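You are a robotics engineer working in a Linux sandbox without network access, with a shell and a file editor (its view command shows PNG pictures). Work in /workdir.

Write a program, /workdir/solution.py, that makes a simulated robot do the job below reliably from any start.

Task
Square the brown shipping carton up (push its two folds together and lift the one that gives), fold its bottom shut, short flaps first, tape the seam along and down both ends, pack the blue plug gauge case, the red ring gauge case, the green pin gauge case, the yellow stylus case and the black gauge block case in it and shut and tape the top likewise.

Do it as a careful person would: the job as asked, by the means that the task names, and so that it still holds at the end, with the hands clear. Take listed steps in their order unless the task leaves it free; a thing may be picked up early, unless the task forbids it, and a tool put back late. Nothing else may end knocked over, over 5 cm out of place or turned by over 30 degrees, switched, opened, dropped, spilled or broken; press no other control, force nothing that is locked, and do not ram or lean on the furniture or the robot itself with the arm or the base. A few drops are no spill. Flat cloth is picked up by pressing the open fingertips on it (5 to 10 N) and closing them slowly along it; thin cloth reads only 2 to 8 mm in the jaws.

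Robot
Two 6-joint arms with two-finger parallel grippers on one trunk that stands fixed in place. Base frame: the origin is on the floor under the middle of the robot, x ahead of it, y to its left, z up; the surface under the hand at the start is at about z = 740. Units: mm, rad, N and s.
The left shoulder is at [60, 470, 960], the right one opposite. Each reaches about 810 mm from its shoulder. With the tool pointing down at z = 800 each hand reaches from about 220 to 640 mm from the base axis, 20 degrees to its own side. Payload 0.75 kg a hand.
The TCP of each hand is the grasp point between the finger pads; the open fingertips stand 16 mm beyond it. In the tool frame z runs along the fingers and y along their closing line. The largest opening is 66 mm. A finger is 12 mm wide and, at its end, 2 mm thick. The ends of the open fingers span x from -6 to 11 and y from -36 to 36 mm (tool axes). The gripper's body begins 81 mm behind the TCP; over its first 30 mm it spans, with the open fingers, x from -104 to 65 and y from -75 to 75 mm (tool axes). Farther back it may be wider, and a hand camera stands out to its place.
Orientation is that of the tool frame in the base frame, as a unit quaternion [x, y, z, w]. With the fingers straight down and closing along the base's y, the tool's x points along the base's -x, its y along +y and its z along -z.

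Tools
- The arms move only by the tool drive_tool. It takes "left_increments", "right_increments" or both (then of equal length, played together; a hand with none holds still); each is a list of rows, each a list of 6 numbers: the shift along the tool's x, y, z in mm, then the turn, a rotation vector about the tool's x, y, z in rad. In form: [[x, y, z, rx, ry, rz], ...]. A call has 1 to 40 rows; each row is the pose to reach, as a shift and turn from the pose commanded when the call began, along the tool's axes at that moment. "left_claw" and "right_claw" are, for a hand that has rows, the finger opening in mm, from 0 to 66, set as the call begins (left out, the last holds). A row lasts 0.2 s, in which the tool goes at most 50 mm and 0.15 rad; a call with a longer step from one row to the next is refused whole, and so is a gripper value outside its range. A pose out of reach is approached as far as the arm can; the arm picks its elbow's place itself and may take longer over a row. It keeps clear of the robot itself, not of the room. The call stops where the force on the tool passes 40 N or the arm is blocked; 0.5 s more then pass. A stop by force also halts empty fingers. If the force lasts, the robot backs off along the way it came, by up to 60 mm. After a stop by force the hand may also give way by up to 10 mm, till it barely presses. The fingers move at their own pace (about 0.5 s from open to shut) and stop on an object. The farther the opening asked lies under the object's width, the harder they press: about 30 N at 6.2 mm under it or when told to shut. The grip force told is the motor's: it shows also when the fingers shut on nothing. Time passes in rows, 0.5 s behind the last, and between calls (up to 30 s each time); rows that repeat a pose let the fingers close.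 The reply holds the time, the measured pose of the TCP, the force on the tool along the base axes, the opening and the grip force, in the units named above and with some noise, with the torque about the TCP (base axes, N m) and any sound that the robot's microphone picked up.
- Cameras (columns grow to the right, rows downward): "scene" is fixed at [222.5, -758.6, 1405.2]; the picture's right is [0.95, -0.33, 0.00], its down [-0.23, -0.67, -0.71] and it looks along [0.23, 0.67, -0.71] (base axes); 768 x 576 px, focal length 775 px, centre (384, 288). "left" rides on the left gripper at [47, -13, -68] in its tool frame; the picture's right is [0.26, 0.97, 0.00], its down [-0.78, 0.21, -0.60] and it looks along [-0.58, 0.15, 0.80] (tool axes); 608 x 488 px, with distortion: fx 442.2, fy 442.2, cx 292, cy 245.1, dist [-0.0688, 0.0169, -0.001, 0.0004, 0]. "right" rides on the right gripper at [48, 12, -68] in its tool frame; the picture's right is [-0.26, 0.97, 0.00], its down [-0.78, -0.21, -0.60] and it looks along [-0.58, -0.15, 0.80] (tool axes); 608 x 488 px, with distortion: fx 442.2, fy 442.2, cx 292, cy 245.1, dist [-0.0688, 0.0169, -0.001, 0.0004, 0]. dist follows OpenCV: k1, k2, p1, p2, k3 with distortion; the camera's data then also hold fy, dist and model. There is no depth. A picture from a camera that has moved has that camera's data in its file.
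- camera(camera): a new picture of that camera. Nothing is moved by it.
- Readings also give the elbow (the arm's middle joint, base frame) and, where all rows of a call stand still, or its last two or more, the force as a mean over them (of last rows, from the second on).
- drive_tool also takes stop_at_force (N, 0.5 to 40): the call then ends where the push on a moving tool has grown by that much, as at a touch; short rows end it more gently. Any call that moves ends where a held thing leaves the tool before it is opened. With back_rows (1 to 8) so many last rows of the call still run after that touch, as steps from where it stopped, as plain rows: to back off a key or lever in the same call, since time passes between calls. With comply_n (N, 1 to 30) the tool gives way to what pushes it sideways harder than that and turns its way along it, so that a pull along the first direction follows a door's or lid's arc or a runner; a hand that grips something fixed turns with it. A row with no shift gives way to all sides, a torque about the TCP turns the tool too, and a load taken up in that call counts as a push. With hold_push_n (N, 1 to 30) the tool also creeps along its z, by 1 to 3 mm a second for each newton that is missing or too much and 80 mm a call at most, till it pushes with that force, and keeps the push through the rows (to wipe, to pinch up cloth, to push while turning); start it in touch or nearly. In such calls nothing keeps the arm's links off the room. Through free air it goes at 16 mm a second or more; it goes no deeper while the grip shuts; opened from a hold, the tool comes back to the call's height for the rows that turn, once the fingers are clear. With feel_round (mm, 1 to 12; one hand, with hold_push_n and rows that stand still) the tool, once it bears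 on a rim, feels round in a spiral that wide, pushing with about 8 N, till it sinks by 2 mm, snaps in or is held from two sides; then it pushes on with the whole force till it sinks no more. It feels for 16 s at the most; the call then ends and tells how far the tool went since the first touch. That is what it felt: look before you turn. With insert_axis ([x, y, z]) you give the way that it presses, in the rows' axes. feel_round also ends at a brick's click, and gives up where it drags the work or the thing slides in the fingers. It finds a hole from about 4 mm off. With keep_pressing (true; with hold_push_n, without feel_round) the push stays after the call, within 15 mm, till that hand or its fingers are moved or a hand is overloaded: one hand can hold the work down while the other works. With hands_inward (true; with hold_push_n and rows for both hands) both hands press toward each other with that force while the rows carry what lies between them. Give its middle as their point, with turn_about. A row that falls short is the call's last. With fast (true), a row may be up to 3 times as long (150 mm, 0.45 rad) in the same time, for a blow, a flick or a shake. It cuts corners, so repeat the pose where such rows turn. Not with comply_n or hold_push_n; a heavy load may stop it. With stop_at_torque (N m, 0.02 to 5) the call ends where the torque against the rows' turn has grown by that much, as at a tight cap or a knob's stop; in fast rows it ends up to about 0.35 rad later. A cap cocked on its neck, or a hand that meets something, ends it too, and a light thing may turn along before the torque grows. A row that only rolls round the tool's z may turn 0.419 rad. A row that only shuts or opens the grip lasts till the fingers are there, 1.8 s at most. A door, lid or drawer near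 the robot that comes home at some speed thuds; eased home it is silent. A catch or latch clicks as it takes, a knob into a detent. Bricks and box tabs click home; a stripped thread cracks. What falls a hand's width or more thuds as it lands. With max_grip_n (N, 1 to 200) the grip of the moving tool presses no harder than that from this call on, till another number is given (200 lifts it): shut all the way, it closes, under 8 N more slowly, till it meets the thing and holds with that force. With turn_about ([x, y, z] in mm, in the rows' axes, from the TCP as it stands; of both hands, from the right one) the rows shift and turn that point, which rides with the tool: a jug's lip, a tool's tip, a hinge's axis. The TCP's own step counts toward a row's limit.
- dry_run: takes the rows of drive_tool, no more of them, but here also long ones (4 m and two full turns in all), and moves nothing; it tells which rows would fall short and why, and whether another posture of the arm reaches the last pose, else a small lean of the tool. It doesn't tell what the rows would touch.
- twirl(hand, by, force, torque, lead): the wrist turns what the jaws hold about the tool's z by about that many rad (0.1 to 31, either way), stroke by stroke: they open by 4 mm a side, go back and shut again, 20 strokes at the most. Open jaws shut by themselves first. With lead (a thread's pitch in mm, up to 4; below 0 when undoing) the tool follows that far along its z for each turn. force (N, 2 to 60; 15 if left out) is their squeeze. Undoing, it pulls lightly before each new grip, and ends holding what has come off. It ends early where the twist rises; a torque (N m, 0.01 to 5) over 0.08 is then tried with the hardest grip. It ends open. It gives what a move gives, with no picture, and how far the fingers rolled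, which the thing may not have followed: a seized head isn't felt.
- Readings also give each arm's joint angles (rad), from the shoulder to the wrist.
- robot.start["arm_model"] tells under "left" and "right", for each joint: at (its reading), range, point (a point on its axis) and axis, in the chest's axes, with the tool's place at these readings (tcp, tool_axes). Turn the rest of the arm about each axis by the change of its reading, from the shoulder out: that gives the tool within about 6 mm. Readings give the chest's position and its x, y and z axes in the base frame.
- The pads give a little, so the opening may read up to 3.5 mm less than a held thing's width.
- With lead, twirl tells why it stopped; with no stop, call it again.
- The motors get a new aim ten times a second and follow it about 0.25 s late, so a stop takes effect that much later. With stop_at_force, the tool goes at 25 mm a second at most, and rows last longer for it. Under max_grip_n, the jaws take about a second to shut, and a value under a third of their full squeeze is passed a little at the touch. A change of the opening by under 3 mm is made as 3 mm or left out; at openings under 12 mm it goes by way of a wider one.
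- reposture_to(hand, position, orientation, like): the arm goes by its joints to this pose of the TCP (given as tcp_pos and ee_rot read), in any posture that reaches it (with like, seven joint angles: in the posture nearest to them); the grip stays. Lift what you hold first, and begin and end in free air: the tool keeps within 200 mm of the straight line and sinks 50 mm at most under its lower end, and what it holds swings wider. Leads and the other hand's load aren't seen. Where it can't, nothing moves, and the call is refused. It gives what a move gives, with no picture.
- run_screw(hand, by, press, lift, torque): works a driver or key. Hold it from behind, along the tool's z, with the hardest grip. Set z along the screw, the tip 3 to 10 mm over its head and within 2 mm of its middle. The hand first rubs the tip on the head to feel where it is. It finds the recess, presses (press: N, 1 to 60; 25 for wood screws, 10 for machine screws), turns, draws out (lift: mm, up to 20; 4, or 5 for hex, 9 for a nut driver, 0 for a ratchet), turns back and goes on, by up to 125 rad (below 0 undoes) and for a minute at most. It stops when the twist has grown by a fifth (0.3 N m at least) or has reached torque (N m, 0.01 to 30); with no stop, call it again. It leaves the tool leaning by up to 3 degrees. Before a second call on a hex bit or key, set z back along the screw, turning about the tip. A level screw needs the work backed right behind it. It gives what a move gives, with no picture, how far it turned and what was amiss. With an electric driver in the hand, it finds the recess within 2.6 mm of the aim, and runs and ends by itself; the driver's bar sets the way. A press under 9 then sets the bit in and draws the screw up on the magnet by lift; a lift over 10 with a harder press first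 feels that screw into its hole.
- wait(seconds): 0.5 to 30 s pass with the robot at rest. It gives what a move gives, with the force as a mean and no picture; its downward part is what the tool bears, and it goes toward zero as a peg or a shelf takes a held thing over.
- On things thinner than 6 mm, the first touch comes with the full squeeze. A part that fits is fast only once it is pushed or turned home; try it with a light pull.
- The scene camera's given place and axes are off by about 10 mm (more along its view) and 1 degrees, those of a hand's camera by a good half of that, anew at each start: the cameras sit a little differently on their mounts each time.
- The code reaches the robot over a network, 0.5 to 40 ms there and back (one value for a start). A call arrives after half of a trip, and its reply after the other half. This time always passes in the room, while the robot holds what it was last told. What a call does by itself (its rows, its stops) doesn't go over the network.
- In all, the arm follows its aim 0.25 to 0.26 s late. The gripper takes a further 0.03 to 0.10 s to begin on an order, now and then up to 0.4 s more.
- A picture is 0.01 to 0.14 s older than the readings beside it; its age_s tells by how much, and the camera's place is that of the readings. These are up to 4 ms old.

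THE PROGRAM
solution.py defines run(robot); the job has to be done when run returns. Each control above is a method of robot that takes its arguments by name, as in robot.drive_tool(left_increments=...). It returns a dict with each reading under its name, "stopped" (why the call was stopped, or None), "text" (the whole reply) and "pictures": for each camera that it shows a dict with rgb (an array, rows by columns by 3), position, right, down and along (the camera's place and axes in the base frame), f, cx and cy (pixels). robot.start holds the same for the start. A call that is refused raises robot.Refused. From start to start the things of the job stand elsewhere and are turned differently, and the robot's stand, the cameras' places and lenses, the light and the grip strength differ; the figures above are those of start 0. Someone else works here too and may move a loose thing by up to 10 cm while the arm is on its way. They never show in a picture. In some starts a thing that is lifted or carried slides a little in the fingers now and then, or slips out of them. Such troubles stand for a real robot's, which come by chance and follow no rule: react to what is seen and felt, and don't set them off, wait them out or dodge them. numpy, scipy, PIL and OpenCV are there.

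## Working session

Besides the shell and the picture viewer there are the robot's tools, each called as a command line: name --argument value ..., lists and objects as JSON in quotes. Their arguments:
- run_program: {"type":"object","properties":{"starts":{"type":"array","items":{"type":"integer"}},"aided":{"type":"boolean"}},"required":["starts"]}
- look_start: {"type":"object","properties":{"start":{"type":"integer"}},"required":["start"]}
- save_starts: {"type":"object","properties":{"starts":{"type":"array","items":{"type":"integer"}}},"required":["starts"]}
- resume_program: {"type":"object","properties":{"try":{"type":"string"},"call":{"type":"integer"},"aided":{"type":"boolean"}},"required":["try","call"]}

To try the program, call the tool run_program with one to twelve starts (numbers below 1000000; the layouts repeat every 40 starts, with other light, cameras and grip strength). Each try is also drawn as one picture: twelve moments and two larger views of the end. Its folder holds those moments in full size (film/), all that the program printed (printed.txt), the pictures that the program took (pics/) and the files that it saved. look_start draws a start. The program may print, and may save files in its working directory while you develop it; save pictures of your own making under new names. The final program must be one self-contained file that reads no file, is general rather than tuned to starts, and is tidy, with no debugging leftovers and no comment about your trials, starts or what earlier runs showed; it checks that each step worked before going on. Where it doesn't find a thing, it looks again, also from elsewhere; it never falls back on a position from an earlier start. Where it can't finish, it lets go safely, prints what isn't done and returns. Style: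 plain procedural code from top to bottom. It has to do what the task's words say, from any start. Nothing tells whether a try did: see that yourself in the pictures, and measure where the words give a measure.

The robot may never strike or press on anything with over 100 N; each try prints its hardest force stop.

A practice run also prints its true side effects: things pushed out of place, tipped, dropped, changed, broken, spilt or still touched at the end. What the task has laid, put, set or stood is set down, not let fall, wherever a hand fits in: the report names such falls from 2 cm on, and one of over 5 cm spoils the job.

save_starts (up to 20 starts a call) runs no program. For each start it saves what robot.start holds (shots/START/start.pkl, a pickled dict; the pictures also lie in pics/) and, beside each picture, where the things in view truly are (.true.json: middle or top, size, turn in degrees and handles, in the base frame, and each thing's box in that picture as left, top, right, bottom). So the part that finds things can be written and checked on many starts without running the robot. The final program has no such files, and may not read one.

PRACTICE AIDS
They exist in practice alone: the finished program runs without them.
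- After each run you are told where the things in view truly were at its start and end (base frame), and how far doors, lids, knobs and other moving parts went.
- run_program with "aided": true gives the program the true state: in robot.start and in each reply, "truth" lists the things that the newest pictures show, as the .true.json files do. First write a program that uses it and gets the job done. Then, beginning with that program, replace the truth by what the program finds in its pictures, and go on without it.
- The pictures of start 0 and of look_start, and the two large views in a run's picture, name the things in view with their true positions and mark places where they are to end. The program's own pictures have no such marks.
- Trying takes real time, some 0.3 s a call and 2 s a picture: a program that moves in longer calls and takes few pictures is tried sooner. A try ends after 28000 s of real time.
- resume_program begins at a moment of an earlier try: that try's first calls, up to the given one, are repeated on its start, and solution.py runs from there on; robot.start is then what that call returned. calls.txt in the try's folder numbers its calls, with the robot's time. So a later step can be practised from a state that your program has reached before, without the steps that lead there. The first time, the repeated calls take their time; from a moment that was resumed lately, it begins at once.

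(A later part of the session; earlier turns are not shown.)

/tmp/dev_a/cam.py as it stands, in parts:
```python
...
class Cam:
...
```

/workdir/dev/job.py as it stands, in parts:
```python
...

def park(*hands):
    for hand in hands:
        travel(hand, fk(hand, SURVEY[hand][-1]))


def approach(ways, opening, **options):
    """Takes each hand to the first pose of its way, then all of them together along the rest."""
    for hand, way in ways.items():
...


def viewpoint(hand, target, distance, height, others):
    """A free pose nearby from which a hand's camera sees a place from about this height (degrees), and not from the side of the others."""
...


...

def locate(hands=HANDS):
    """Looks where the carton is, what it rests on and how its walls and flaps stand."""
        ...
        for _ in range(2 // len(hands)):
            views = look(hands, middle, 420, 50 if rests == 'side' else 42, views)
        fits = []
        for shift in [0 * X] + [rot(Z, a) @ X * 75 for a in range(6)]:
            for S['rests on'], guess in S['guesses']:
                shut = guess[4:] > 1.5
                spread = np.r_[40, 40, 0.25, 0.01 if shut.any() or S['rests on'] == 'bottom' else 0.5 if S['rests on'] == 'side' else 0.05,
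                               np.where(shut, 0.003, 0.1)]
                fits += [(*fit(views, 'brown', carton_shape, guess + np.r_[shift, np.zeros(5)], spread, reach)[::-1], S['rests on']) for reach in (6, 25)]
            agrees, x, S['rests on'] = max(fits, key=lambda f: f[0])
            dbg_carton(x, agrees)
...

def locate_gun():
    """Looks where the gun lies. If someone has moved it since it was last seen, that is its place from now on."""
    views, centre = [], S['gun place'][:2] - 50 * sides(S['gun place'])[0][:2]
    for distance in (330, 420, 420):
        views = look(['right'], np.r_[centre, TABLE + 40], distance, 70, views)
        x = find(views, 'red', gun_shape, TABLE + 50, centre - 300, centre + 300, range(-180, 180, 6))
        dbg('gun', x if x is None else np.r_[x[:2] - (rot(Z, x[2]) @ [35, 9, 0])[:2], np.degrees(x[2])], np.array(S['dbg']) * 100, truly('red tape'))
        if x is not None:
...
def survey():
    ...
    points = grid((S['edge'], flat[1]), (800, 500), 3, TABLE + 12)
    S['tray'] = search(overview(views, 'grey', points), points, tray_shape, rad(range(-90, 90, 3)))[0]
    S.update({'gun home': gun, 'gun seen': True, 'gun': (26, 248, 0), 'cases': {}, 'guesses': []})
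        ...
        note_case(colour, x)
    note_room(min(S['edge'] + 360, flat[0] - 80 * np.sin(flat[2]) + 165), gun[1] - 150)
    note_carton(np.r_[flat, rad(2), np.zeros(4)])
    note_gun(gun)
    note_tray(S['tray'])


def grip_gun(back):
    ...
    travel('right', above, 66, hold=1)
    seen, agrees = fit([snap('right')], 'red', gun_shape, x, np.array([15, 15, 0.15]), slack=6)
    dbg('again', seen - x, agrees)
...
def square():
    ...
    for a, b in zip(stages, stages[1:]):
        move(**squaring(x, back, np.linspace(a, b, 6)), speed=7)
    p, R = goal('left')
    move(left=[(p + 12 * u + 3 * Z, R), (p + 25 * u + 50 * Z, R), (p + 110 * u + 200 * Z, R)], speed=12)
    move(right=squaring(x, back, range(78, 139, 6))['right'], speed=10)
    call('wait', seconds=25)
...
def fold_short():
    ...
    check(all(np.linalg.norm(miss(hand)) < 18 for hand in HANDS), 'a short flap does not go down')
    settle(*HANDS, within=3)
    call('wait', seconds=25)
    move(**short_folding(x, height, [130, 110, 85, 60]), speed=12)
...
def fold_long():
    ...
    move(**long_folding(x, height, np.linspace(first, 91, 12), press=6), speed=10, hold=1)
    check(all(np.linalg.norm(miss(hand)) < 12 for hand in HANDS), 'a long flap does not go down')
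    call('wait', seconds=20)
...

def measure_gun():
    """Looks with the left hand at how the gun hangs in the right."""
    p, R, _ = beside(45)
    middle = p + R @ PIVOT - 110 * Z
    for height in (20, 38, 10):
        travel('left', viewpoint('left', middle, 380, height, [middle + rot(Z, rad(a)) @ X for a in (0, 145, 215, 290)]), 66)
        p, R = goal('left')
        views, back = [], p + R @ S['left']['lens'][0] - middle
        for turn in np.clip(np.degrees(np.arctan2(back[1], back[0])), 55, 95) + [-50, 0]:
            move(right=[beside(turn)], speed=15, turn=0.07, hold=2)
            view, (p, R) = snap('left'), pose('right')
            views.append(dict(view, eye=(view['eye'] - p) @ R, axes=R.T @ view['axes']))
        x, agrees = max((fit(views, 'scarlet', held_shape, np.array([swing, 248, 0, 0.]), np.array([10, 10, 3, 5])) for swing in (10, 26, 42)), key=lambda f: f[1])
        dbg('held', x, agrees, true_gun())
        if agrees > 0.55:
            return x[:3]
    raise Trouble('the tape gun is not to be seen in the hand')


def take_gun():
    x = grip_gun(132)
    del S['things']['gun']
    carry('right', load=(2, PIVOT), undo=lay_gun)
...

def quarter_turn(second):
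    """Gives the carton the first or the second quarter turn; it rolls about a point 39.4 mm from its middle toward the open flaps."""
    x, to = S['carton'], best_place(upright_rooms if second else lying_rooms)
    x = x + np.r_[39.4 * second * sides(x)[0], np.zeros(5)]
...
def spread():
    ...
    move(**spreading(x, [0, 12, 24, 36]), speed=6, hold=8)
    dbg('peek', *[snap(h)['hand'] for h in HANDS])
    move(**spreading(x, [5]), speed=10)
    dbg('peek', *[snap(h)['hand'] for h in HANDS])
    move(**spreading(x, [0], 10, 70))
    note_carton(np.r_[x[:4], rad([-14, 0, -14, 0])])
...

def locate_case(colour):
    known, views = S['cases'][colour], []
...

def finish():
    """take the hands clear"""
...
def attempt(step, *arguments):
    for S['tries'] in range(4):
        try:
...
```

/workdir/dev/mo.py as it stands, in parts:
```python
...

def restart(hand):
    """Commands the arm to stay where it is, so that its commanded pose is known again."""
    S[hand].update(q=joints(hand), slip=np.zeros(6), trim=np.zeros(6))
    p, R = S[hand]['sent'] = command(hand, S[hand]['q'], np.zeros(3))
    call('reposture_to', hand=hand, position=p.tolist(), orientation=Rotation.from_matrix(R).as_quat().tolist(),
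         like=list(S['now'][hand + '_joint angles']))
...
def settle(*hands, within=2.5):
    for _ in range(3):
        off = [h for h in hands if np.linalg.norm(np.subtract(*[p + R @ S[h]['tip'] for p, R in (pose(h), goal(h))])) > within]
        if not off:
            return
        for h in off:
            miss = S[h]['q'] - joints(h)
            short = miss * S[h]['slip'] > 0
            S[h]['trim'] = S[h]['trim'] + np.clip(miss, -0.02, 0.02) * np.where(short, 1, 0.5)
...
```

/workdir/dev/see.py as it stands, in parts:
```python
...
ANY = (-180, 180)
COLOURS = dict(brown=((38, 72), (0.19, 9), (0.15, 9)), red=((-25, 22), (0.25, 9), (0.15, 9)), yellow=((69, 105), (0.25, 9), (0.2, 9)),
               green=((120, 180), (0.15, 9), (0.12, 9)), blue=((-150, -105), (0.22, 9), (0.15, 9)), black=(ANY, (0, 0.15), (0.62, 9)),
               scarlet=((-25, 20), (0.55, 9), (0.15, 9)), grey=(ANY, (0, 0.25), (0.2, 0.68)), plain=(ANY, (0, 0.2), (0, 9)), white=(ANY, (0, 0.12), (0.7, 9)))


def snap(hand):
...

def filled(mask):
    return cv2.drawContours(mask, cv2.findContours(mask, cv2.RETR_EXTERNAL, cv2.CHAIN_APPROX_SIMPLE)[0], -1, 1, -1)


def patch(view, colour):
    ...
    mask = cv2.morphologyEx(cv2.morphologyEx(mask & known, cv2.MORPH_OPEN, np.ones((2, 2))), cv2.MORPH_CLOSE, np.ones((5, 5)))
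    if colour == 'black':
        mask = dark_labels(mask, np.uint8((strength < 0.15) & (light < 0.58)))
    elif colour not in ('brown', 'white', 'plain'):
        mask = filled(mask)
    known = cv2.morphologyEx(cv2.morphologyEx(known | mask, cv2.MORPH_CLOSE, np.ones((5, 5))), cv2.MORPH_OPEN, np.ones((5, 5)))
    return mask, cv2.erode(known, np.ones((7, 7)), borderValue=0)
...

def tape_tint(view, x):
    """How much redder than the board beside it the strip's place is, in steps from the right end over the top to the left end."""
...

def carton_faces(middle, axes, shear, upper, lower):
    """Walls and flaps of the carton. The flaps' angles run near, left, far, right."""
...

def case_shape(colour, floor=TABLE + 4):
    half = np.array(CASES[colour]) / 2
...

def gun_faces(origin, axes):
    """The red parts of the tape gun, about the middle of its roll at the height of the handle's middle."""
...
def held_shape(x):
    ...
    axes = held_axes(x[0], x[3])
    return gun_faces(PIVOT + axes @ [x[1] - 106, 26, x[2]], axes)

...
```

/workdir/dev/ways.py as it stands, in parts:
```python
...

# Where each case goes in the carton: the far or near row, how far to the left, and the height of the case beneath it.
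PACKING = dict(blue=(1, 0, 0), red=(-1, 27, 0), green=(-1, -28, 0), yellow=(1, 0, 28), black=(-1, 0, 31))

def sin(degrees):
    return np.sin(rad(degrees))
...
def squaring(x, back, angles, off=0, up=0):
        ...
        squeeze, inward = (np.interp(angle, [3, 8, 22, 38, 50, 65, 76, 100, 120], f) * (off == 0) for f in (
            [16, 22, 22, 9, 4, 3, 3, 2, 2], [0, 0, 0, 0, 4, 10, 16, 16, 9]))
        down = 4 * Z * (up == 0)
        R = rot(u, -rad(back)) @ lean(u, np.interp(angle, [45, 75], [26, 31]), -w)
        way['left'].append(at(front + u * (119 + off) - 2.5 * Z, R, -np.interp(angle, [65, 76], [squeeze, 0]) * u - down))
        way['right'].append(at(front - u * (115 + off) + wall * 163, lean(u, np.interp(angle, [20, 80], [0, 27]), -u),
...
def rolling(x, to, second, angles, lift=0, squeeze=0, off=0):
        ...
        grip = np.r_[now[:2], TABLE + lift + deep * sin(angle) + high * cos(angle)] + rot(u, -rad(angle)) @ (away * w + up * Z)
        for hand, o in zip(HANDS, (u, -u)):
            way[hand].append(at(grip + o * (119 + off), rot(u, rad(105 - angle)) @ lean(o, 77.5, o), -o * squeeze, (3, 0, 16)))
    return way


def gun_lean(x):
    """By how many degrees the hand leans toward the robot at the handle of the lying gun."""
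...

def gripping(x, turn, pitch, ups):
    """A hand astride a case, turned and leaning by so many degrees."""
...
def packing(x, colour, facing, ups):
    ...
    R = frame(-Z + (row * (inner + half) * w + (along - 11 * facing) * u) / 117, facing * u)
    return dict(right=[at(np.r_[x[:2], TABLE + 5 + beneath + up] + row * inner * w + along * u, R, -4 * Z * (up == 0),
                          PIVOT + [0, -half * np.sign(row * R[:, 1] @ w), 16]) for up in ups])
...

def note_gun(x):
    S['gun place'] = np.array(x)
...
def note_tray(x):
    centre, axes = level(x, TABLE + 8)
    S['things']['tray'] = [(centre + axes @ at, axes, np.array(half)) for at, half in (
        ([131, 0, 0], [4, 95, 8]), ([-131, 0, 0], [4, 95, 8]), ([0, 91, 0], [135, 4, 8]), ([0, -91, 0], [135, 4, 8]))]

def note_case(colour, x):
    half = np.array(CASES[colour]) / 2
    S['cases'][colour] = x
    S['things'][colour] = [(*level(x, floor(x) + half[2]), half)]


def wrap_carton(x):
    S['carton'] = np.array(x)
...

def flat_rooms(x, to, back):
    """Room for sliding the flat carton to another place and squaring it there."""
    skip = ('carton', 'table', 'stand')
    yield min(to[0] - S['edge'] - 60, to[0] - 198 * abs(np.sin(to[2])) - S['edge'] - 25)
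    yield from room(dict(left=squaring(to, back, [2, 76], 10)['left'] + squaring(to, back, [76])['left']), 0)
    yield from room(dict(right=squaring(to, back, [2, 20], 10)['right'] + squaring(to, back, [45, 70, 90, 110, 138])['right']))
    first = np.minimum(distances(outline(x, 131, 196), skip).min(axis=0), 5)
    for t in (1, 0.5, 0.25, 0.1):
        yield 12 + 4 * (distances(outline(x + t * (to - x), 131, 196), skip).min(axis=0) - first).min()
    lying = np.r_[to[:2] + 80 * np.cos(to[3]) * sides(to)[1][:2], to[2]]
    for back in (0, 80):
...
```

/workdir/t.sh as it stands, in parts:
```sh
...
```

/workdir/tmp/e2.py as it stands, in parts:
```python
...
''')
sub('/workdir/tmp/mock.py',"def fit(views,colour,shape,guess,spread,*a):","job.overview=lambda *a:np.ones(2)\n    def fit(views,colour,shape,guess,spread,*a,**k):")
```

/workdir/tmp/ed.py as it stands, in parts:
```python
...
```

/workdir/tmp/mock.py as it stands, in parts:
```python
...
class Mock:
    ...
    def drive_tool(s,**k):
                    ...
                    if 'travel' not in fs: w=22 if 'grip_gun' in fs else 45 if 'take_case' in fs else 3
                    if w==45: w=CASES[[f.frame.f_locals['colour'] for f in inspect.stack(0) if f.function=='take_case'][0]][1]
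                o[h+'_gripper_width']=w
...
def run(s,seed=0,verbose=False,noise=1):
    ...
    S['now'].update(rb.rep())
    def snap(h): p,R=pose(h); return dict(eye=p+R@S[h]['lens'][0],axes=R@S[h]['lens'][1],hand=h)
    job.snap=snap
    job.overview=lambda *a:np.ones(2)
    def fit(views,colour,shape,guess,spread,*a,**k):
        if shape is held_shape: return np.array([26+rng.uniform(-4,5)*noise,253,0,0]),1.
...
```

```bash
cd /workdir/tmp; cat > e1.py <<'E'
from ed import *
# ---- see
between('see',"COLOURS = dict(","\n\ndef snap",'''COLOURS = dict(brown=((38, 72), (0.19, 9), (0.15, 9)), red=((-25, 22), (0.25, 9), (0.15, 9)), yellow=((69, 105), (0.25, 9), (0.2, 9)),
               green=((120, 180), (0.15, 9), (0.12, 9)), blue=((-150, -105), (0.22, 9), (0.15, 9)), black=(ANY, (0, 0.2), (0, 0.52)),
               gun=((-25, 22), (0.25, 9), (0.15, 9)), scarlet=((-25, 20), (0.55, 9), (0.15, 9)), label=(ANY, (0, 0.15), (0.62, 9)),
               grey=(ANY, (0, 0.25), (0.2, 0.68)), plain=(ANY, (0, 0.2), (0, 9)), white=(ANY, (0, 0.12), (0.7, 9)))
''')
sub('see',"""def filled(mask):
    return cv2.drawContours(mask, cv2.findContours(mask, cv2.RETR_EXTERNAL, cv2.CHAIN_APPROX_SIMPLE)[0], -1, 1, -1)
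""","""def filled(mask, convex=False):
    for outline in cv2.findContours(mask, cv2.RETR_EXTERNAL, cv2.CHAIN_APPROX_SIMPLE)[0]:
        cv2.fillPoly(mask, [cv2.convexHull(outline) if convex and cv2.contourArea(outline) < 40000 else outline], 1)
    return mask
""")
sub('see',"""    if colour == 'black':
        mask = dark""","""    if colour == 'label':
        mask = dark""")
sub('see',"        mask = filled(mask)\n","        mask = filled(mask, colour in CASES)\n")
between('see',"def case_shape","def gun_faces",'''def lyings(colour):
    """The ways in which a case may lie, upright first: the colour that it is known by, and its size along, across and upward."""
    a, b, c = CASES[colour]
    sizes = [(a, b, c)] + ([(a, c, b)] if a > 55 else [(c, a, b), (c, b, a)])
    return [('label', (a, b, c))] * (colour == 'black') + [(colour, size) for size in sizes]


def case_shape(tint, size, floor=TABLE + 4):
    if tint == 'label':
        return lambda x: block(*level(x, floor + size[2]), np.array([21, 10.5, 0]))[-1:]
    return lambda x: block(*level(x, floor + size[2] / 2), np.array(size) / 2)


''')
sub('see',"""    \"\"\"x: swing, the roller's distance along the gun and to its side, and rock.\"\"\"""","""    \"\"\"x: swing, the roller's distance along the gun and to its side, rock, and a shift across the handle.\"\"\"""")
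sub('see',"[x[1] - 106, 26, x[2]]","[x[1] - 106, 26 + x[4], x[2]]")
# ---- ways
between('ways',"# Where each case","def sin(","\n")
sub('ways',"[16, 22, 22, 9, 4","[16, 18, 18, 9, 4")
sub('ways',"(119 + off) - 2.5 * Z","(119 + off) - 1.5 * Z")
between('ways',"def gripping","def note_gun",'''def size_of(colour):
    return np.array(S['lies'][colour][1])


def grip_height(colour):
    return max(size_of(colour)[2] - 16, 16)


def gripping(colour, x, turn, pitch, ups):
    """A hand astride a case, turned and leaning by so many degrees."""
    along = rot(Z, x[2] + rad(turn)) @ X
    return [at(np.r_[x[:2], floor(x) + grip_height(colour) + up], lean(-along, pitch, along), point=PIVOT) for up in ups]


def berth(colour):
    """Where a case goes in the carton, clear of the short flaps' sweep: the far or near row, how far to the left, and the height beneath it."""
    blue, red, green, yellow, _ = (size_of(c)[2] for c in CASES)
    aside = 3 + size_of(colour)[0] / 2
    return dict(blue=(1, 0, 0), red=(-1, aside, 0), green=(-1, -aside, 0), yellow=(1, 0, blue),
                black=(-1, 0, (red + green) / 2) if abs(red - green) < 8 else (1, 0, blue + yellow))[colour]


def packing(x, colour, facing, ups):
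    """The right hand lowering a case into the carton, leaning so that its broad body stays in the middle; facing is the side of its camera."""
    (row, along, beneath), half, (w, u) = berth(colour), size_of(colour)[1] / 2, sides(x)
    inner = 14 + beneath / 10
    R = frame(-Z + (row * (inner + half) * w + (along - 11 * facing) * u) / 117, facing * u)
    return dict(right=[at(np.r_[x[:2], TABLE + 5 + (beneath + up if up < 100 else up)] + row * inner * w + along * u, R, -4 * Z * (up == 0),
                          PIVOT + [0, -half * np.sign(row * R[:, 1] @ w), grip_height(colour)]) for up in ups])


def packed_top(x, colour):
    """Points all over the top of a case that lies at its place in the carton."""
    (row, along, beneath), (long, wide, high) = berth(colour), size_of(colour)
    spots = grid((-wide / 2, -long / 2), (wide / 2, long / 2), 3, 0)[..., :2] + [row * (14 + beneath / 10 + wide / 2), along]
    return spots @ sides(x) + np.r_[x[:2], TABLE + 7 + beneath + high]


''')
sub('ways',"(beneath + up if up < 100 else up)","beneath + up")
sub('ways',"centre, axes = level(x, TABLE + 8)\n    S['things']['tray']","S['tray'] = x\n    centre, axes = level(x, TABLE + 3)\n    S['things']['tray']")
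between('ways',"def note_case","def wrap_carton",'''def note_case(colour, x):
    S['cases'][colour] = x
    S['things'][colour] = [(*level(x, floor(x) + size_of(colour)[2] / 2), size_of(colour) / 2)]


''')
sub('ways',"    yield min(to[0] - S['edge'] - 60, to[0] - 198 * abs(np.sin(to[2])) - S['edge'] - 25)\n",
"    nearest = outline(to, 131, 196)[:, 0].min()\n    yield min(to[0] - S['edge'] - 60, nearest - S['edge'] + 106, nearest - 183)\n")
between('ways',"    first = np.minimum(distances(outline(x, 131","    lying = np.r_","    yield from sliding_rooms(x, to, 131, 196, ('carton', 'table', 'stand'))\n")
sub('ways',"    skip = ('carton', 'table', 'stand')\n    nearest","    nearest")
sub('ways',"def flat_rooms(",'''def sliding_rooms(x, to, deep, long, skip):
    """Room for sliding a rectangle with these half sizes from one place to another."""
    first = np.minimum(distances(outline(x, deep, long), skip).min(axis=0), 5)
    for t in (1, 0.5, 0.25, 0.1):
        yield 12 + 4 * (distances(outline(x + t * (to - x), deep, long), skip).min(axis=0) - first).min()


def flat_rooms(''')
# ---- job
between('job',"def park(","def approach",'''def park(*hands):
    for hand in hands:
        if length(S[hand]['q'], SURVEY[hand][-1]) > 1:
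            travel(hand, fk(hand, SURVEY[hand][-1]))


''')
between('job',"def viewpoint","def locate(",'''def viewpoint(hand, subject, target, distance, height, others, rolls=range(0, 360, 40)):
    """A free pose nearby from which a hand's camera sees a thing from about this height (degrees), and not from the side of the others."""
    mind_other(hand)
    place, axes = S[hand]['lens']
    options = []
    for around in range(0, 360, 24):
        for up in (height - 12, height, height + 12):
            back = rot(Z, rad(around)) @ [cos(up), 0, sin(up)]
            alike = sum(max(back @ unit(eye - target) - 0.6, 0) for eye in others)
            hidden = max(25 - distances(target + np.outer(range(50, distance, 12), back), ('table', 'tray', subject)).min(), 0)
            for roll in rolls:
                R = frame(-back, np.cross(back, Z)) @ rot(Z, rad(roll)) @ rot([-1, -0.5, 0], 0.11) @ axes.T
                pose = target + distance * back - R @ place, R
                options.append((length(S[hand]['q'], ik(hand, *pose)) / 60 + abs(up - height) / 4 + 60 * alike + 2 * hidden, pose))
    pose = choose(options, lambda pose: (margin(hand, *pose), gaps(hand, ik(hand, *pose), 66).min() - 20), 20)
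    check(pose, f'the {hand} hand finds no place to look from')
    return pose


def look(hands, subject, target, distance, height, views=()):
    """Adds to these views a new one by each of these hands."""
    eyes = [v['eye'] for v in views]
    for hand in hands:
        p, R = viewpoint(hand, subject, target, distance, height, eyes)
        travel(hand, (p, R), 66, hold=1)
        eyes.append(p + R @ S[hand]['lens'][0])
    return list(views) + [snap(hand) for hand in hands]


''')
sub('job',"look(hands, middle, 420","look(hands, 'carton', middle, 420")
sub('job',"""            for S['rests on'], guess in S['guesses']:
""","""            for age, (S['rests on'], guess) in enumerate(S['guesses']):
""")
sub('job',"spread, reach)[::-1], S['rests on']) for reach in (6, 25)]\n            agrees, x, S['rests on'] = max(fits, key=lambda f: f[0])",
 "spread, reach)[::-1], S['rests on'], age)\n                         for reach in (6, 25)]\n            agrees, x, S['rests on'], _ = max(fits, key=lambda f: f[0] + 0.08 * (f[3] == 0 and f[2] == rests != 'side'))")
between('job',"    views, centre = [], S['gun place']","        dbg('gun', x if",'''    views, centre = [], S.pop('lost', S['gun place'][:2] - 50 * sides(S['gun place'])[0][:2])
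    for distance in (330, 420, 420):
        views = look(['right'], 'gun', np.r_[centre, TABLE + 40], distance, 70, views)
        x = find(views, 'gun', gun_shape, TABLE + 50, centre - 300, centre + 300, range(-180, 180, 6))
''')
sub('job',"find(views, 'red', gun_shape","find(views, 'gun', gun_shape")
sub('job',"fit([snap('right')], 'red', gun_shape","fit([snap('right')], 'gun', gun_shape")
between('job',"    S['tray'] = search(","    note_room(min",'''    tray = search(overview(views, 'grey', points), points, tray_shape, rad(range(-90, 90, 3)))[0]
    note_tray(fit(views, 'grey', tray_shape, tray, np.array([15, 15, 0.2]))[0])
    S.update({'gun home': gun, 'gun seen': True, 'gun': (26, 248, 0), 'guesses': [], 'cases': {}, 'lies': {c: lyings(c)[0] for c in CASES}})
    for colour, (tint, size) in S['lies'].items():
        x = find(views, tint, case_shape(tint, size), TABLE + 4 + size[2], tray - 260, tray + 260)
        dbg(colour, x, np.array(S['dbg']) * 100, truly(colour))
        check(x is not None, f'the {colour} case is not to be seen')
        note_case(colour, x)
''')
sub('job',"    note_gun(gun)\n    note_tray(S['tray'])\n","    note_gun(gun)\n")
sub('job',"""speed=7)
    p, R = goal('left')
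    move(left=[(p + 12 * u + 3 * Z, R), (p + 25 * u + 50 * Z, R), (p + 110 * u + 200 * Z, R)], speed=12)""","""speed=7)
        check(np.linalg.norm(miss('right')) < 20, 'the folds do not give')
    p, R = goal('left')
    move(left=[(p + 12 * u + 3 * Z, R), (p + 25 * u + 50 * Z, R), (p + 110 * u + 200 * Z, R)], speed=12, left_claw=14)""")
sub('job',"    settle(*HANDS, within=3)\n","")
sub('job',"check(all(np.linalg.norm(miss(hand)) < 12 for hand in HANDS), 'a long","check(all(miss(hand)[2] < 12 for hand in HANDS), 'a long")
sub('job',"    dbg('peek', *[snap(h)['hand'] for h in HANDS])\n","",0)
sub('job',"move(**spreading(x, [0], 10, 70))","move(**spreading(x, [0], 10, 70), left_claw=14, right_claw=14)")
between('job',"def measure_gun","def take_gun",'''def measure_gun():
    """Looks with the left hand at how the gun hangs in the right."""
    p, R, _ = beside(70)
    middle = p + R @ PIVOT - 110 * Z
    for height in (20, 38, 10):
        shunned = [middle + rot(Z, rad(a)) @ X for a in (0, 145, 215, 290)]
        travel('left', viewpoint('left', 'gun', middle, 380, height, shunned, range(140, 221, 20)), 66)
        p, R = goal('left')
        views, back = [], p + R @ S['left']['lens'][0] - middle
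        for turn in np.clip(np.degrees(np.arctan2(back[1], back[0])), 55, 80) + [-40, 35]:
            move(right=[beside(turn)], speed=15, turn=0.07, hold=2)
            view, (p, R) = snap('left'), pose('right')
            views.append(dict(view, eye=(view['eye'] - p) @ R, axes=R.T @ view['axes']))
        x, agrees = max((fit(views, 'scarlet', held_shape, np.array([swing, 248, -2, 0, 0.]), np.array([10, 10, 2, 5, 4])) for swing in (10, 26, 42)),
                        key=lambda f: f[1])
        dbg('held', x, agrees, back, true_gun())
        if agrees > 0.55:
            return x[:3]
    raise Trouble('the tape gun is not to be seen in the hand')


''')
between('job',"    for hand, o in zip(HANDS, (u, -u)):\n        view, = look","\n\ndef quarter_turn",'''    for hand, o in zip(HANDS, (u, -u)):
        shunned = [dict(eye=top_of(x) + 400 * rot(Z, a) @ o + 250 * Z) for a in (1.4, 2.4, -2.4, -1.4)]
        tint = tape_tint(look([hand], 'carton', top_of(x) + 60 * o, 330, 42, shunned)[-1], x, o)
        dbg('tint', 100 * tint)
        check(tint > 0.05, f'there is no tape down the {hand} end')
''')
between('see',"def tape_tint","def carton_faces",'''def tape_tint(view, x, out):
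    """How much redder than the board beside it the strip's place is on this end of the carton."""
    down, across = np.meshgrid(np.arange(24., 46, 2), np.arange(-44., 45, 2))
    points = top_of(x) + 118.5 * out - Z * down[..., None] + sides(x)[0] * across[..., None]
    rgb = sample(view, cv2.GaussianBlur(np.float32(view['rgb']), (0, 0), 1), points) + 4
    red, off = np.log(rgb[..., 0] / rgb[..., 1]), np.abs(across[:, 0])
    return np.median(red[off < 16]) - np.median(red[off > 31])


''')
between('job',"    for _ in range(3):\n        if min(closing_rooms(S['carton']","def locate_case",'''    for _ in range(3):
        if np.linalg.norm((S['carton'][:3] - to) * [1, 1, 150]) < 20 and min(closing_rooms(S['carton'], height)) > min(8, *closing_rooms(to, height)) - 8:
            return
        drag(to)


''')
between('job',"def locate_case","def finish",'''def spot_case(colour, view):
    """Where a picture seems to show a case, or None."""
    points = grid((S['edge'], S['gun place'][1]), (750, 600), 2.5, TABLE + 25)
    free = distances(points.reshape(-1, 3), ('table', 'tray', 'carton', colour)).min(axis=1).reshape(points.shape[:2]) > 10
    x, score = max((search(overview([view], tint, points) * free, points, case_shape(tint, size), rad(range(-90, 90, 15))) for tint, size in lyings(colour)),
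                   key=lambda found: found[1])
    dbg('spot', x, score, truly(colour))
    return x if score > 0.3 else None


def locate_case(colour):
    """Looks for a case where it was last, then all round the carton, and makes out how it lies. Tells whether it is outside the carton."""
    carton, last = S['carton'], S.pop('lost', S['cases'][colour][:2])
    spots = [S['tray'][:2], *(carton[:2] + [[0, 0], [0, 150], [0, -150], [115, 0], [-115, 0]] @ sides(carton)[:, :2])]
    for spot in [last] + sorted(spots, key=lambda spot: np.linalg.norm(spot - last)):
        hands = ['left' if spot[1] > carton[1] + 60 else 'right']
        guess = spot_case(colour, *look(hands, colour, np.r_[spot, TABLE + 30], 380, 75))
        if guess is None:
            continue
        if np.all(np.abs(sides(carton)[:, :2] @ (guess[:2] - carton[:2])) < [80, 115]):
            S['things'].pop(colour, None)
            return False
        target = np.r_[guess[:2], TABLE + 20]
        views = look(hands, colour, target, 280, 60, look(hands, colour, target, 280, 60))
        x, agrees, lies = max(((*fit(views, lies[0], case_shape(*lies, floor(guess)), guess + [0, 0, turn], np.array([20, 20, 0.4]), slack=4), lies)
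                               for lies in lyings(colour) for turn in rad([0, 45, 90, 135])), key=lambda f: f[1] + 0.1 * (f[2] == lyings(colour)[0]))
        dbg('case', x * [1, 1, 57.3], agrees, lies, truly(colour))
        if agrees > 0.55:
            S['lies'][colour] = lies
            note_case(colour, x)
            return True
    raise Trouble(f'the {colour} case is not to be seen')


def grip_rooms(hand, colour, x, turn, pitch):
    return room({hand: gripping(colour, x, turn, pitch, [0, 50])}, 66, ('table', colour))


def best_grip(hand, colour, x):
    """The turn and lean in which a hand has most room at a case, or None."""
    long, wide, _ = size_of(colour)
    turns = (0, 180, 90, 270) if long == wide or hand == 'left' and long < 55 else (0, 180)
    pitches = range(-40, 41, 10) if hand == 'left' else range(-20, 21, 10)
    return choose([(abs(pitch) / 5 + abs(skew) / 3 + turn % 180 / 45, (turn + skew, pitch)) for turn in turns for pitch in pitches
                   for skew in (0, -10, 10, -20, 20)], lambda grip: grip_rooms(hand, colour, x, *grip), 10)


def handover_rooms(colour, plan):
    if not plan:
        yield -1
        return
    grip, x, pitch = plan
    foot = outline(x, *size_of(colour)[:2] / 2)
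    yield foot[:, 0].min() - S['edge'] - 5
    yield distances(foot, ('table', colour)).min()
    yield from grip_rooms('left', colour, x, 90 * round(grip[0] / 90), pitch)
    yield max(min(10, *grip_rooms('right', colour, x, turn, pitch)) - pitch / 8 for turn in (0, 180) for pitch in (0, 20))


def handover(colour):
    """How the left hand takes a case, and where and in which lean it sets it down for the right one; or None."""
    grip, wall = best_grip('left', colour, S['cases'][colour]), S['carton'][1] + 119
    return grip and choose([(np.hypot(x - 330, y - 100) / 60 + abs(more) / 8, (grip, np.array([x, wall + y, rad(yaw)]), grip[1] + more))
                            for x in range(260, 441, 20) for y in range(70, 171, 20) for yaw in range(0, 360, 30) for more in (0, -15, 15)],
                           lambda plan: handover_rooms(colour, plan), 8)


def take_case(hand, colour, grip):
    x, (tint, size) = S['cases'][colour], S['lies'][colour]
    park(HANDS[hand == 'left'])
    travel(hand, gripping(colour, x, *grip, [50])[0], 66, hold=1)
    seen, agrees = fit([snap(hand)], tint, case_shape(tint, size, floor(x)), x, np.array([15, 15, 0.25]), slack=7)
    dbg('again', colour, (seen - x) * [1, 1, 57], agrees, truly(colour))
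    check(agrees > 0.55 and np.linalg.norm(seen - x) < 12, f'the {colour} case has been moved')
    move(**{hand: gripping(colour, seen, *grip, [25, 0])}, speed=8)
    settle(hand)
    move(**{hand: [goal(hand)], hand + '_claw': 0}, hold=4)
    check(-7 < width(hand) - size[1 - round(grip[0] / 90) % 2] < 12, f'the {colour} case is not between the fingers')
    del S['things'][colour]
    carry(hand, load=(1.5, PIVOT), held=[[size[0] * a, 0, grip_height(colour) - 3, 30] for a in (-0.25, 0.25)],
          undo=lambda: put_case(hand, gripping(colour, seen, *grip, [70, 60, 12, 0]), 66))
    move(**{hand: gripping(colour, seen, *grip, [70])}, speed=12)


def put_case(hand, way, opening):
    held = width(hand)
    travel(hand, way[0], speed=30, turn=0.12)
    move(**{hand: way[1:-1]}, speed=14)
    move(**{hand: way[-1:]}, speed=5, hold=1)
    check(width(hand) > held - 8, 'the case has slipped out of the fingers')
    check(miss(hand)[2] < 18, 'the case does not go down')
    carry(hand)
    move(**{hand: [goal(hand)], hand + '_claw': opening}, hold=4)
    move(**{hand: way[-2:0:-1]}, speed=16, hold=1)


def relay(colour, grip, x, pitch):
    """Has the left hand set a case down where the right one can take it."""
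    dbg('relay', colour, grip, x * [1, 1, 57.3], pitch, min(handover_rooms(colour, (grip, x, pitch))))
    take_case('left', colour, grip)
    put_case('left', gripping(colour, x, 90 * round(grip[0] / 90), pitch, [70, 60, 12, -2]), 66)
    note_case(colour, x)


def nudge(colour):
    """Draws a case by its top to where a hand has room to take it."""
    x, size = S['cases'][colour], size_of(colour)

    def way(hand, to):
        places = [np.r_[y[:2], floor(x) + size[2] + 2] for y in (x, to)]
        options = [(tilt / 8, sliding(*places, lean(toward, tilt, rot(Z, rad(turn)) @ toward))) for tilt in (0, 15, 30, 42, 52)
                   for toward in (places[1] - places[0], (SHOULDER[hand] - places[0]) * [1, 1, 0]) for turn in (-90, 90, 0, 180)]
        return choose(options, lambda way: room({hand: way[1:4]}, 0, ('table', colour)), 8)

    def rooms(option):
        hand, to = option
        foot = outline(to, *size[:2] / 2)
        yield foot[:, 0].min() - S['edge'] - 10
        yield distances(foot, ('table', 'tray', colour)).min() / 5
        yield from sliding_rooms(x, to, *size[:2] / 2, ('table', colour))
        yield 10 if way(hand, to) and any(best_grip(taker, colour, to) for taker in HANDS) else -1

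    plan = choose([(far / 30, (hand, x + rot(Z, a) @ X * far)) for hand in HANDS for far in (25, 50, 80, 120) for a in rad(range(0, 360, 30))], rooms, 10)
    check(plan, f'no hand has room at the {colour} case')
    dbg('nudge', plan[0], plan[1] - x)
    park(HANDS[plan[0] == 'left'])
    slide(**{plan[0]: way(*plan)})
    note_case(colour, plan[1])
    locate_case(colour)


def pack(colour):
    """pack the {} case"""
    if S['tries'] and not locate_case(colour):
        return
    for _ in range(4):
        grip = best_grip('right', colour, S['cases'][colour])
        if grip:
            break
        plan = handover(colour)
        if plan:
            relay(colour, *plan)
        else:
            nudge(colour)
    check(grip, f'the right hand has no room at the {colour} case')
    way = choose([(-facing * berth(colour)[1], packing(S['carton'], colour, facing, [200, 70, 20, 0])) for facing in (1, -1)],
                 lambda way: room(way, 40, ('carton', 'table')), 20)
    check(way, 'the right hand has no room over the carton')
    take_case('right', colour, grip)
    put_case('right', way['right'], min(width('right') + 19, 66))
    view = snap('right')
    move(right=way['right'][:1], speed=16)
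    share = overview([view], 'plain' if colour == 'black' else colour, packed_top(S['carton'], colour)).mean()
    dbg('packed', colour, share)
    check(share > 0.4, f'the {colour} case is not in the carton')


''')
sub('job',"""    restart(hand)
    if not S[hand]['undo'] or width(hand) < 15:
""","""    restart(hand)
    if S[hand]['undo'] and width(hand) < 15:
        S['lost'] = pose(hand)[0][:2]
    if not S[hand]['undo'] or width(hand) < 15:
""")
sub('job',"for S['tries'] in range(4):","for S['tries'] in range(5):")
sub('mock.py'.join(['/workdir/tmp/','']),"np.array([26+rng.uniform(-4,5)*noise,253,0,0])","np.array([26+rng.uniform(-4,5)*noise,253,0,0,0])")
sub('/workdir/tmp/mock.py',"job.tape_tint=lambda v,x:np.ones(18)","job.tape_tint=lambda v,x,o:1.")
sub('/workdir/tmp/mock.py',"w=CASES[[f.frame.f_locals['colour'] for f in inspect.stack(0) if f.function=='take_case'][0]][1]","L=[f.frame.f_locals for f in inspect.stack(0) if f.function=='take_case'][0]; w=L['size'][1-round(L['grip'][0]/90)%2]")
sub('/workdir/tmp/mock.py',"if w==45: L=","if w==45 and 'take_case' in fs: L=")
sub('/workdir/tmp/mock.py',"('place','relay','plan','lay','aside')","('plan','aside','nudge','held')")
sub('/workdir/tmp/world.py',"S['cases']={}\n","S['cases']={}; S['lies']={c:lyings(c)[0] for c in CASES}\n")
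E
python3 e1.py; cd ..; ./t.sh 068 '^#[0-9]+ square' 130 | grep -v ' l\[.*r\[.*xx' | awk 'NR<=24' ; cd tmp; (python3 mock.py $(seq 0 19) > mock.log 2>&1 &); python3 mock.py $(seq 20 39) > mock2.log 2>&1; sleep 20; cat mock.log mock2.log | cut -c1-260
```

```text
--- 068_start118
#74 square l[397 23 740] e[-2 2 -1] F[-8 10 11] w0 r[396 -407 741] e[-1 0 0] F[0 1 11] w66   | M[397 -188 746] y-0 t-0,0 
#75 square l[390 5 740] e[-9 -5 -1] F[-9 24 9] w0 r[397 -394 741] e[0 2 1] F[-6 -19 4] w66   | M[398 -190 747] y0 t-0,0 
#76 square l[391 5 740] e[-7 -5 -1] F[-7 27 7] w0 r[398 -382 799] e[1 3 3] F[-1 -21 2] w66   | LW=23 M[399 -184 775] y0 t0,-0 
#77 square l[392 5 740] e[-7 -5 -1] F[-7 9 8] w0 r[398 -347 854] e[0 3 3] F[-2 -6 -1] w66   | LW=47 M[399 -167 802] y0 t0,0 
#78 square l[392 6 740] e[-7 -5 -1] F[2 -5 1] w0 r[396 -304 885] e[-1 1 -1] F[-4 -9 7] w66   | LW=67 M[398 -144 818] y0 t0,-0 
#79 square l[392 6 740] e[-6 -4 -1] F[4 -8 1] w0 r[396 -273 896] e[-1 3 -2] F[-3 -9 13] w66   | LW=78 M[399 -128 823] y0 t0,-0 
#80 square l[397 121 938] e[-2 1 -3] F[1 -1 -3] w0   | LW=78 M[399 -127 822] y0 t0,-0 
#81 square r[404 -125 854] e[6 -9 5] F[-5 -14 12] w66   | LW=135 M[401 -51 800] y-1 t-0,0 
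#82 square l[398 121 945] e[-1 1 4] F[1 -1 -1] w0 r[404 -123 854] e[6 -7 5] F[0 -5 15] w66   | LW=135 M[401 -50 800] y-1 t-0,0 
#83 square r[397 -279 895] e[-1 0 -2] F[6 5 0] w66   | LW=93 M[399 -102 823] y-1 t-0,0 
#84 square r[397 -300 956] e[-1 -1 -1] F[0 0 -3] w66   | LW=93 M[399 -102 823] y-1 t-0,0 
--- 068_start202
#75 square l[368 76 740] e[-2 5 -1] F[-6 9 12] w0 r[343 -356 740] e[-1 -1 0] F[1 0 9] w66   | M[355 -136 747] y-3 t0,0 
#76 square l[364 57 740] e[-5 -4 -1] F[-5 20 6] w0 r[347 -342 742] e[2 3 2] F[-6 -18 7] w66   | M[355 -139 746] y-3 t0,0 
#77 square l[364 56 740] e[-5 -5 -1] F[-3 25 7] w0 r[347 -330 799] e[2 3 3] F[-1 -21 2] w66   | LW=23 M[355 -133 775] y-3 t0,-0 
#78 square l[365 56 740] e[-5 -5 -1] F[-4 6 7] w0 r[348 -297 853] e[1 2 1] F[-4 -10 5] w66   | LW=46 M[356 -117 802] y-4 t0,0 
#79 square l[365 56 740] e[-5 -5 -1] F[2 -4 6] w0 r[351 -252 886] e[1 1 -1] F[-4 -10 10] w66   | LW=67 M[357 -94 818] y-4 t0,-0 
#80 square l[365 57 740] e[-4 -4 -1] F[0 -6 5] w0 r[352 -224 896] e[1 1 -1] F[-1 -8 13] w66   | LW=77 M[358 -79 822] y-4 t0,-0 
#81 square l[377 171 939] e[0 0 -2] F[1 -1 -4] w0   | LW=77 M[357 -77 822] y-3 t0,-0 
#82 square r[365 -72 854] e[4 -7 5] F[-6 -14 12] w66   | LW=135 M[362 2 800] y-4 t-0,-0 
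#83 square l[379 171 946] e[3 0 5] F[2 0 -2] w0 r[366 -70 854] e[4 -6 5] F[-1 -5 13] w66   | LW=135 M[363 3 800] y-4 t-0,-0 
#84 square r[351 -228 895] e[0 -1 -2] F[4 6 -1] w66   | LW=93 M[357 -51 823] y-5 t-0,0 
#85 square r[350 -247 955] e[-1 0 -2] F[0 0 -3] w66   | LW=93 M[357 -51 823] y-5 t-0,0 
0 ok T1028 cpu27 | plan [15 -40] 0 0 11; plan [0 0] 0 0 11; held [22 253 0 0 0] 1 [-37 355 130] ; held [24 253 0 0 0] 1 [-37 355 130] ; aside [0 -120]; held [29 253 0 0 0] 1 [-37 355 130] ; held [29 253 0 0 0] 1 [-37 355 130] 
1 ok T1158 cpu11 | plan [-90 -60] 0 0 13; plan [0 0] 0 0 13; held [24 253 0 0 0] 1 [-37 355 130] ; held [28 253 0 0 0] 1 [-37 355 130] ; aside [0 0]; held [29 253 0 0 0] 1 [-37 355 130] ; held [24 253 0 0 0] 1 [-37 355 130] 
2 ok T1179 cpu19 | plan [-105 -60] 24 0 13; plan [0 0] 0 0 13; held [25 253 0 0 0] 1 [-37 355 130] ; held [25 253 0 0 0] 1 [-37 355 130] ; aside [0 -60]; held [26 253 0 0 0] 1 [-37 355 130] ; held [23 253 0 0 0] 1 [-37 355 130] 
3 FAIL 6 turn_over[] the left arm cannot go there ['turn_over:459', 'quarter_turn:442', 'approach:23'] T408 cpu3 | plan [-75 -20] 0 0 11; plan [0 0] 0 0 11; held [28 253 0 0 0] 1 [-37 355 130] ; held [29 253 0 0 0] 1 [110 340 130] 
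4 ok T1127 cpu13 | plan [0 0] 0 0 5; held [28 253 0 0 0] 1 [-37 355 130] ; held [29 253 0 0 0] 1 [-37 355 130] ; aside [0 -90]; held [24 253 0 0 0] 1 [-37 355 130] ; held [22 253 0 0 0] 1 [-37 355 130] 
5 ok T1127 cpu8 | plan [-60 -40] 0 0 10; plan [0 0] 0 0 10; held [28 253 0 0 0] 1 [-37 355 130] ; held [23 253 0 0 0] 1 [-37 355 130] ; aside [0 0]; held [23 253 0 0 0] 1 [-37 355 130] ; held [23 253 0 0 0] 1 [-37 355 130] 
6 ok T1067 cpu8 | plan [0 0] 0 0 10; held [31 253 0 0 0] 1 [-37 355 130] ; held [25 253 0 0 0] 1 [-37 355 130] ; aside [0 0]; held [23 253 0 0 0] 1 [-37 355 130] ; held [27 253 0 0 0] 1 [-37 355 130] 
7 ok T1084 cpu8 | plan [-75 -20] 0 0 11; plan [0 0] 0 0 11; held [30 253 0 0 0] 1 [-37 355 130] ; held [31 253 0 0 0] 1 [-37 355 130] ; aside [0 0]; held [31 253 0 0 0] 1 [-37 355 130] ; held [30 253 0 0 0] 1 [-37 355 130] 
8 ok T1156 cpu9 | plan [0 -10] 0 0 10; plan [0 0] 0 0 10; held [30 253 0 0 0] 1 [-37 355 130] ; held [23 253 0 0 0] 1 [110 340 130] ; aside [0 0]; held [29 253 0 0 0] 1 [-37 355 130] ; held [29 253 0 0 0] 1 [-37 355 130] 
9 ok T1137 cpu9 | plan [-60 -30] 0 8 13; plan [0 0] 0 8 13; held [30 253 0 0 0] 1 [-37 355 130] ; held [24 253 0 0 0] 1 [-37 355 130] ; aside [0 -30]; held [30 253 0 0 0] 1 [-37 355 130] ; held [25 253 0 0 0] 1 [-37 355 130] 
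10 ok T1010 cpu27 | plan [0 0] 0 0 10; held [22 253 0 0 0] 1 [-37 355 130] ; held [30 253 0 0 0] 1 [-37 355 130] ; aside [0 -120]; held [26 253 0 0 0] 1 [-37 355 130] ; held [31 253 0 0 0] 1 [-37 355 130] 
11 ok T1048 cpu8 | plan [0 0] 0 0 8; held [30 253 0 0 0] 1 [-37 355 130] ; held [23 253 0 0 0] 1 [-37 355 130] ; aside [0 0]; held [23 253 0 0 0] 1 [-37 355 130] ; held [26 253 0 0 0] 1 [-37 355 130] 
12 ok T1111 cpu16 | plan [-75 -30] 0 0 11; plan [0 0] 0 0 11; held [24 253 0 0 0] 1 [-37 355 130] ; held [29 253 0 0 0] 1 [-37 355 130] ; aside [0 -90]; held [29 253 0 0 0] 1 [-37 355 130] ; held [24 253 0 0 0] 1 [-37 355 130] 
13 ok T1094 cpu13 | plan [-30 0] 24 8 6; plan [0 0] 0 8 6; held [26 253 0 0 0] 1 [-37 355 130] ; held [28 253 0 0 0] 1 [-37 355 130] ; aside [0 -90]; held [29 253 0 0 0] 1 [-37 355 130] ; held [23 253 0 0 0] 1 [-37 355 130] 
14 ok T1129 cpu9 | plan [0 0] 0 0 2; held [22 253 0 0 0] 1 [-37 355 130] ; held [24 253 0 0 0] 1 [110 340 130] ; aside [0 -60]; held [24 253 0 0 0] 1 [-37 355 130] ; held [29 253 0 0 0] 1 [-37 355 130] 
15 ok T1057 cpu9 | plan [-15 0] 12 8 8; plan [0 0] 0 8 8; held [30 253 0 0 0] 1 [-37 355 130] ; held [23 253 0 0 0] 1 [-37 355 130] ; aside [0 -30]; held [23 253 0 0 0] 1 [-37 355 130] ; held [28 253 0 0 0] 1 [-37 355 130] 
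16 ok T1125 cpu13 | plan [-60 -20] 12 0 9; plan [0 0] 0 0 9; held [27 253 0 0 0] 1 [-37 355 130] ; held [25 253 0 0 0] 1 [-37 355 130] ; aside [0 -90]; held [26 253 0 0 0] 1 [-37 355 130] ; held [23 253 0 0 0] 1 [-37 355 130] 
17 ok T1054 cpu8 | plan [0 -20] 0 0 2; plan [0 0] 0 0 2; held [28 253 0 0 0] 1 [-37 355 130] ; held [23 253 0 0 0] 1 [-37 355 130] ; aside [0 0]; held [24 253 0 0 0] 1 [-37 355 130] ; held [23 253 0 0 0] 1 [-37 355 130] 
18 ok T1102 cpu19 | plan [-105 -30] 12 8 11; plan [0 0] 0 8 3; held [28 253 0 0 0] 1 [-37 355 130] ; held [31 253 0 0 0] 1 [-37 355 130] ; aside [0 -90]; held [31 253 0 0 0] 1 [-37 355 130] ; held [26 253 0 0 0] 1 [-37 355 130] 
19 ok T1108 cpu12 | plan [0 0] 0 0 4; held [28 253 0 0 0] 1 [-37 355 130] ; held [29 253 0 0 0] 1 [-37 355 130] ; aside [0 0]; held [28 253 0 0 0] 1 [-37 355 130] ; held [25 253 0 0 0] 1 [-37 355 130] 
20 ok T1029 cpu19 | plan [-90 -10] 0 0 9; plan [0 0] 0 0 9; held [29 253 0 0 0] 1 [-37 355 130] ; held [27 253 0 0 0] 1 [-37 355 130] ; aside [30 -90]; held [29 253 0 0 0] 1 [-34 321 202] ; held [30 253 0 0 0] 1 [-37 355 130] 
21 ok T1007 cpu22 | plan [0 0] 0 0 5; held [31 253 0 0 0] 1 [-37 355 130] ; held [29 253 0 0 0] 1 [-37 355 130] ; aside [0 -120]; held [30 253 0 0 0] 1 [-37 355 130] ; held [22 253 0 0 0] 1 [-37 355 130] 
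22 ok T1124 cpu9 | plan [-30 0] 0 0 9; plan [0 0] 0 0 12; held [23 253 0 0 0] 1 [-37 355 130] ; held [24 253 0 0 0] 1 [-37 355 130] ; aside [0 0]; held [27 253 0 0 0] 1 [-37 355 130] ; held [24 253 0 0 0] 1 [-37 355 130] 
23 ok T1115 cpu8 | plan [0 0] 0 16 11; held [30 253 0 0 0] 1 [-37 355 130] ; held [26 253 0 0 0] 1 [-37 355 130] ; aside [0 0]; held [29 253 0 0 0] 1 [-37 355 130] ; held [31 253 0 0 0] 1 [-37 355 130] 
24 ok T1097 cpu10 | plan [-30 -20] 0 0 11; plan [0 0] 0 0 11; held [26 253 0 0 0] 1 [-37 355 130] ; held [27 253 0 0 0] 1 [-37 355 130] ; aside [0 0]; held [30 253 0 0 0] 1 [-37 355 130] ; held [30 253 0 0 0] 1 [-37 355 130] 
25 ok T1076 cpu10 | plan [15 -20] 0 0 8; plan [0 0] 0 0 8; held [27 253 0 0 0] 1 [-37 355 130] ; held [30 253 0 0 0] 1 [-37 355 130] ; aside [0 0]; held [30 253 0 0 0] 1 [-37 355 130] ; held [24 253 0 0 0] 1 [-37 355 130] 
26 ok T1084 cpu8 | plan [15 -40] 0 0 12; plan [0 0] 0 0 12; held [30 253 0 0 0] 1 [-37 355 130] ; held [23 253 0 0 0] 1 [-37 355 130] ; aside [0 0]; held [31 253 0 0 0] 1 [-37 355 130] ; held [30 253 0 0 0] 1 [-37 355 130] 
27 ok T1205 cpu17 | plan [45 -30] 24 0 4; plan [0 0] 0 0 4; held [24 253 0 0 0] 1 [-37 355 130] ; held [27 253 0 0 0] 1 [-37 355 130] ; aside [0 -30]; held [26 253 0 0 0] 1 [-37 355 130] ; held [29 253 0 0 0] 1 [110 340 130] 
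28 ok T1129 cpu8 | plan [-15 -20] 0 0 11; plan [0 0] 0 0 11; held [27 253 0 0 0] 1 [-37 355 130] ; held [23 253 0 0 0] 1 [-37 355 130] ; aside [0 0]; held [30 253 0 0 0] 1 [-37 355 130] ; held [27 253 0 0 0] 1 [-37 355 130] 
29 ok T1089 cpu9 | plan [30 -50] 12 8 9; plan [0 0] 0 8 10; held [27 253 0 0 0] 1 [-37 355 130] ; held [31 253 0 0 0] 1 [-37 355 130] ; aside [0 0]; held [25 253 0 0 0] 1 [-37 355 130] ; held [29 253 0 0 0] 1 [-37 355 130] 
30 ok T1117 cpu8 | plan [0 0] 0 0 4; held [26 253 0 0 0] 1 [-37 355 130] ; held [29 253 0 0 0] 1 [-37 355 130] ; aside [0 0]; held [31 253 0 0 0] 1 [-37 355 130] ; held [28 253 0 0 0] 1 [-37 355 130] 
31 ok T1108 cpu18 | plan [-15 -30] 0 0 10; plan [0 0] 0 0 10; held [25 253 0 0 0] 1 [-37 355 130] ; held [26 253 0 0 0] 1 [-37 355 130] ; aside [0 0]; held [22 253 0 0 0] 1 [-37 355 130] ; held [28 253 0 0 0] 1 [-37 355 130] 
32 ok T1045 cpu7 | plan [0 0] 0 0 5; held [27 253 0 0 0] 1 [-37 355 130] ; held [31 253 0 0 0] 1 [-37 355 130] ; aside [0 0]; held [28 253 0 0 0] 1 [-37 355 130] ; held [24 253 0 0 0] 1 [-37 355 130] 
33 ok T1093 cpu12 | plan [0 0] 0 0 7; held [28 253 0 0 0] 1 [-37 355 130] ; held [25 253 0 0 0] 1 [-37 355 130] ; aside [0 0]; held [30 253 0 0 0] 1 [-34 321 202] ; held [26 253 0 0 0] 1 [-37 355 130] 
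34 ok T1213 cpu14 | plan [-45 -50] 12 0 13; plan [0 0] 0 0 13; held [31 253 0 0 0] 1 [-37 355 130] ; held [26 253 0 0 0] 1 [110 340 130] ; aside [0 -30]; held [31 253 0 0 0] 1 [-37 355 130] ; held [31 253 0 0 0] 1 [-37 355 130] 
35 ok T1147 cpu7 | plan [-75 -40] 0 0 10; plan [0 0] 0 0 10; held [24 253 0 0 0] 1 [-37 355 130] ; held [28 253 0 0 0] 1 [-37 355 130] ; aside [0 0]; held [23 253 0 0 0] 1 [-37 355 130] ; held [24 253 0 0 0] 1 [-37 355 130] 
36 ok T1073 cpu18 | plan [0 0] 0 8 10; held [26 253 0 0 0] 1 [-37 355 130] ; held [22 253 0 0 0] 1 [-37 355 130] ; aside [0 -60]; held [27 253 0 0 0] 1 [-37 355 130] ; held [23 253 0 0 0] 1 [-37 355 130] 
37 ok T1171 cpu9 | plan [-30 -30] 0 0 10; plan [0 0] 0 0 10; held [31 253 0 0 0] 1 [-37 355 130] ; held [26 253 0 0 0] 1 [-37 355 130] ; aside [0 -30]; held [25 253 0 0 0] 1 [-37 355 130] ; held [26 253 0 0 0] 1 [-37 355 130] 
38 ok T1104 cpu9 | plan [0 0] 0 0 4; held [26 253 0 0 0] 1 [-37 355 130] ; held [24 253 0 0 0] 1 [-37 355 130] ; aside [0 0]; held [28 253 0 0 0] 1 [-37 355 130] ; held [30 253 0 0 0] 1 [-37 355 130] 
39 ok T1114 cpu10 | plan [0 0] 0 0 4; held [22 253 0 0 0] 1 [-37 355 130] ; held [29 253 0 0 0] 1 [-37 355 130] ; aside [0 0]; held [24 253 0 0 0] 1 [-37 355 130] ; held [31 253 0 0 0] 1 [-37 355 130] 
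```

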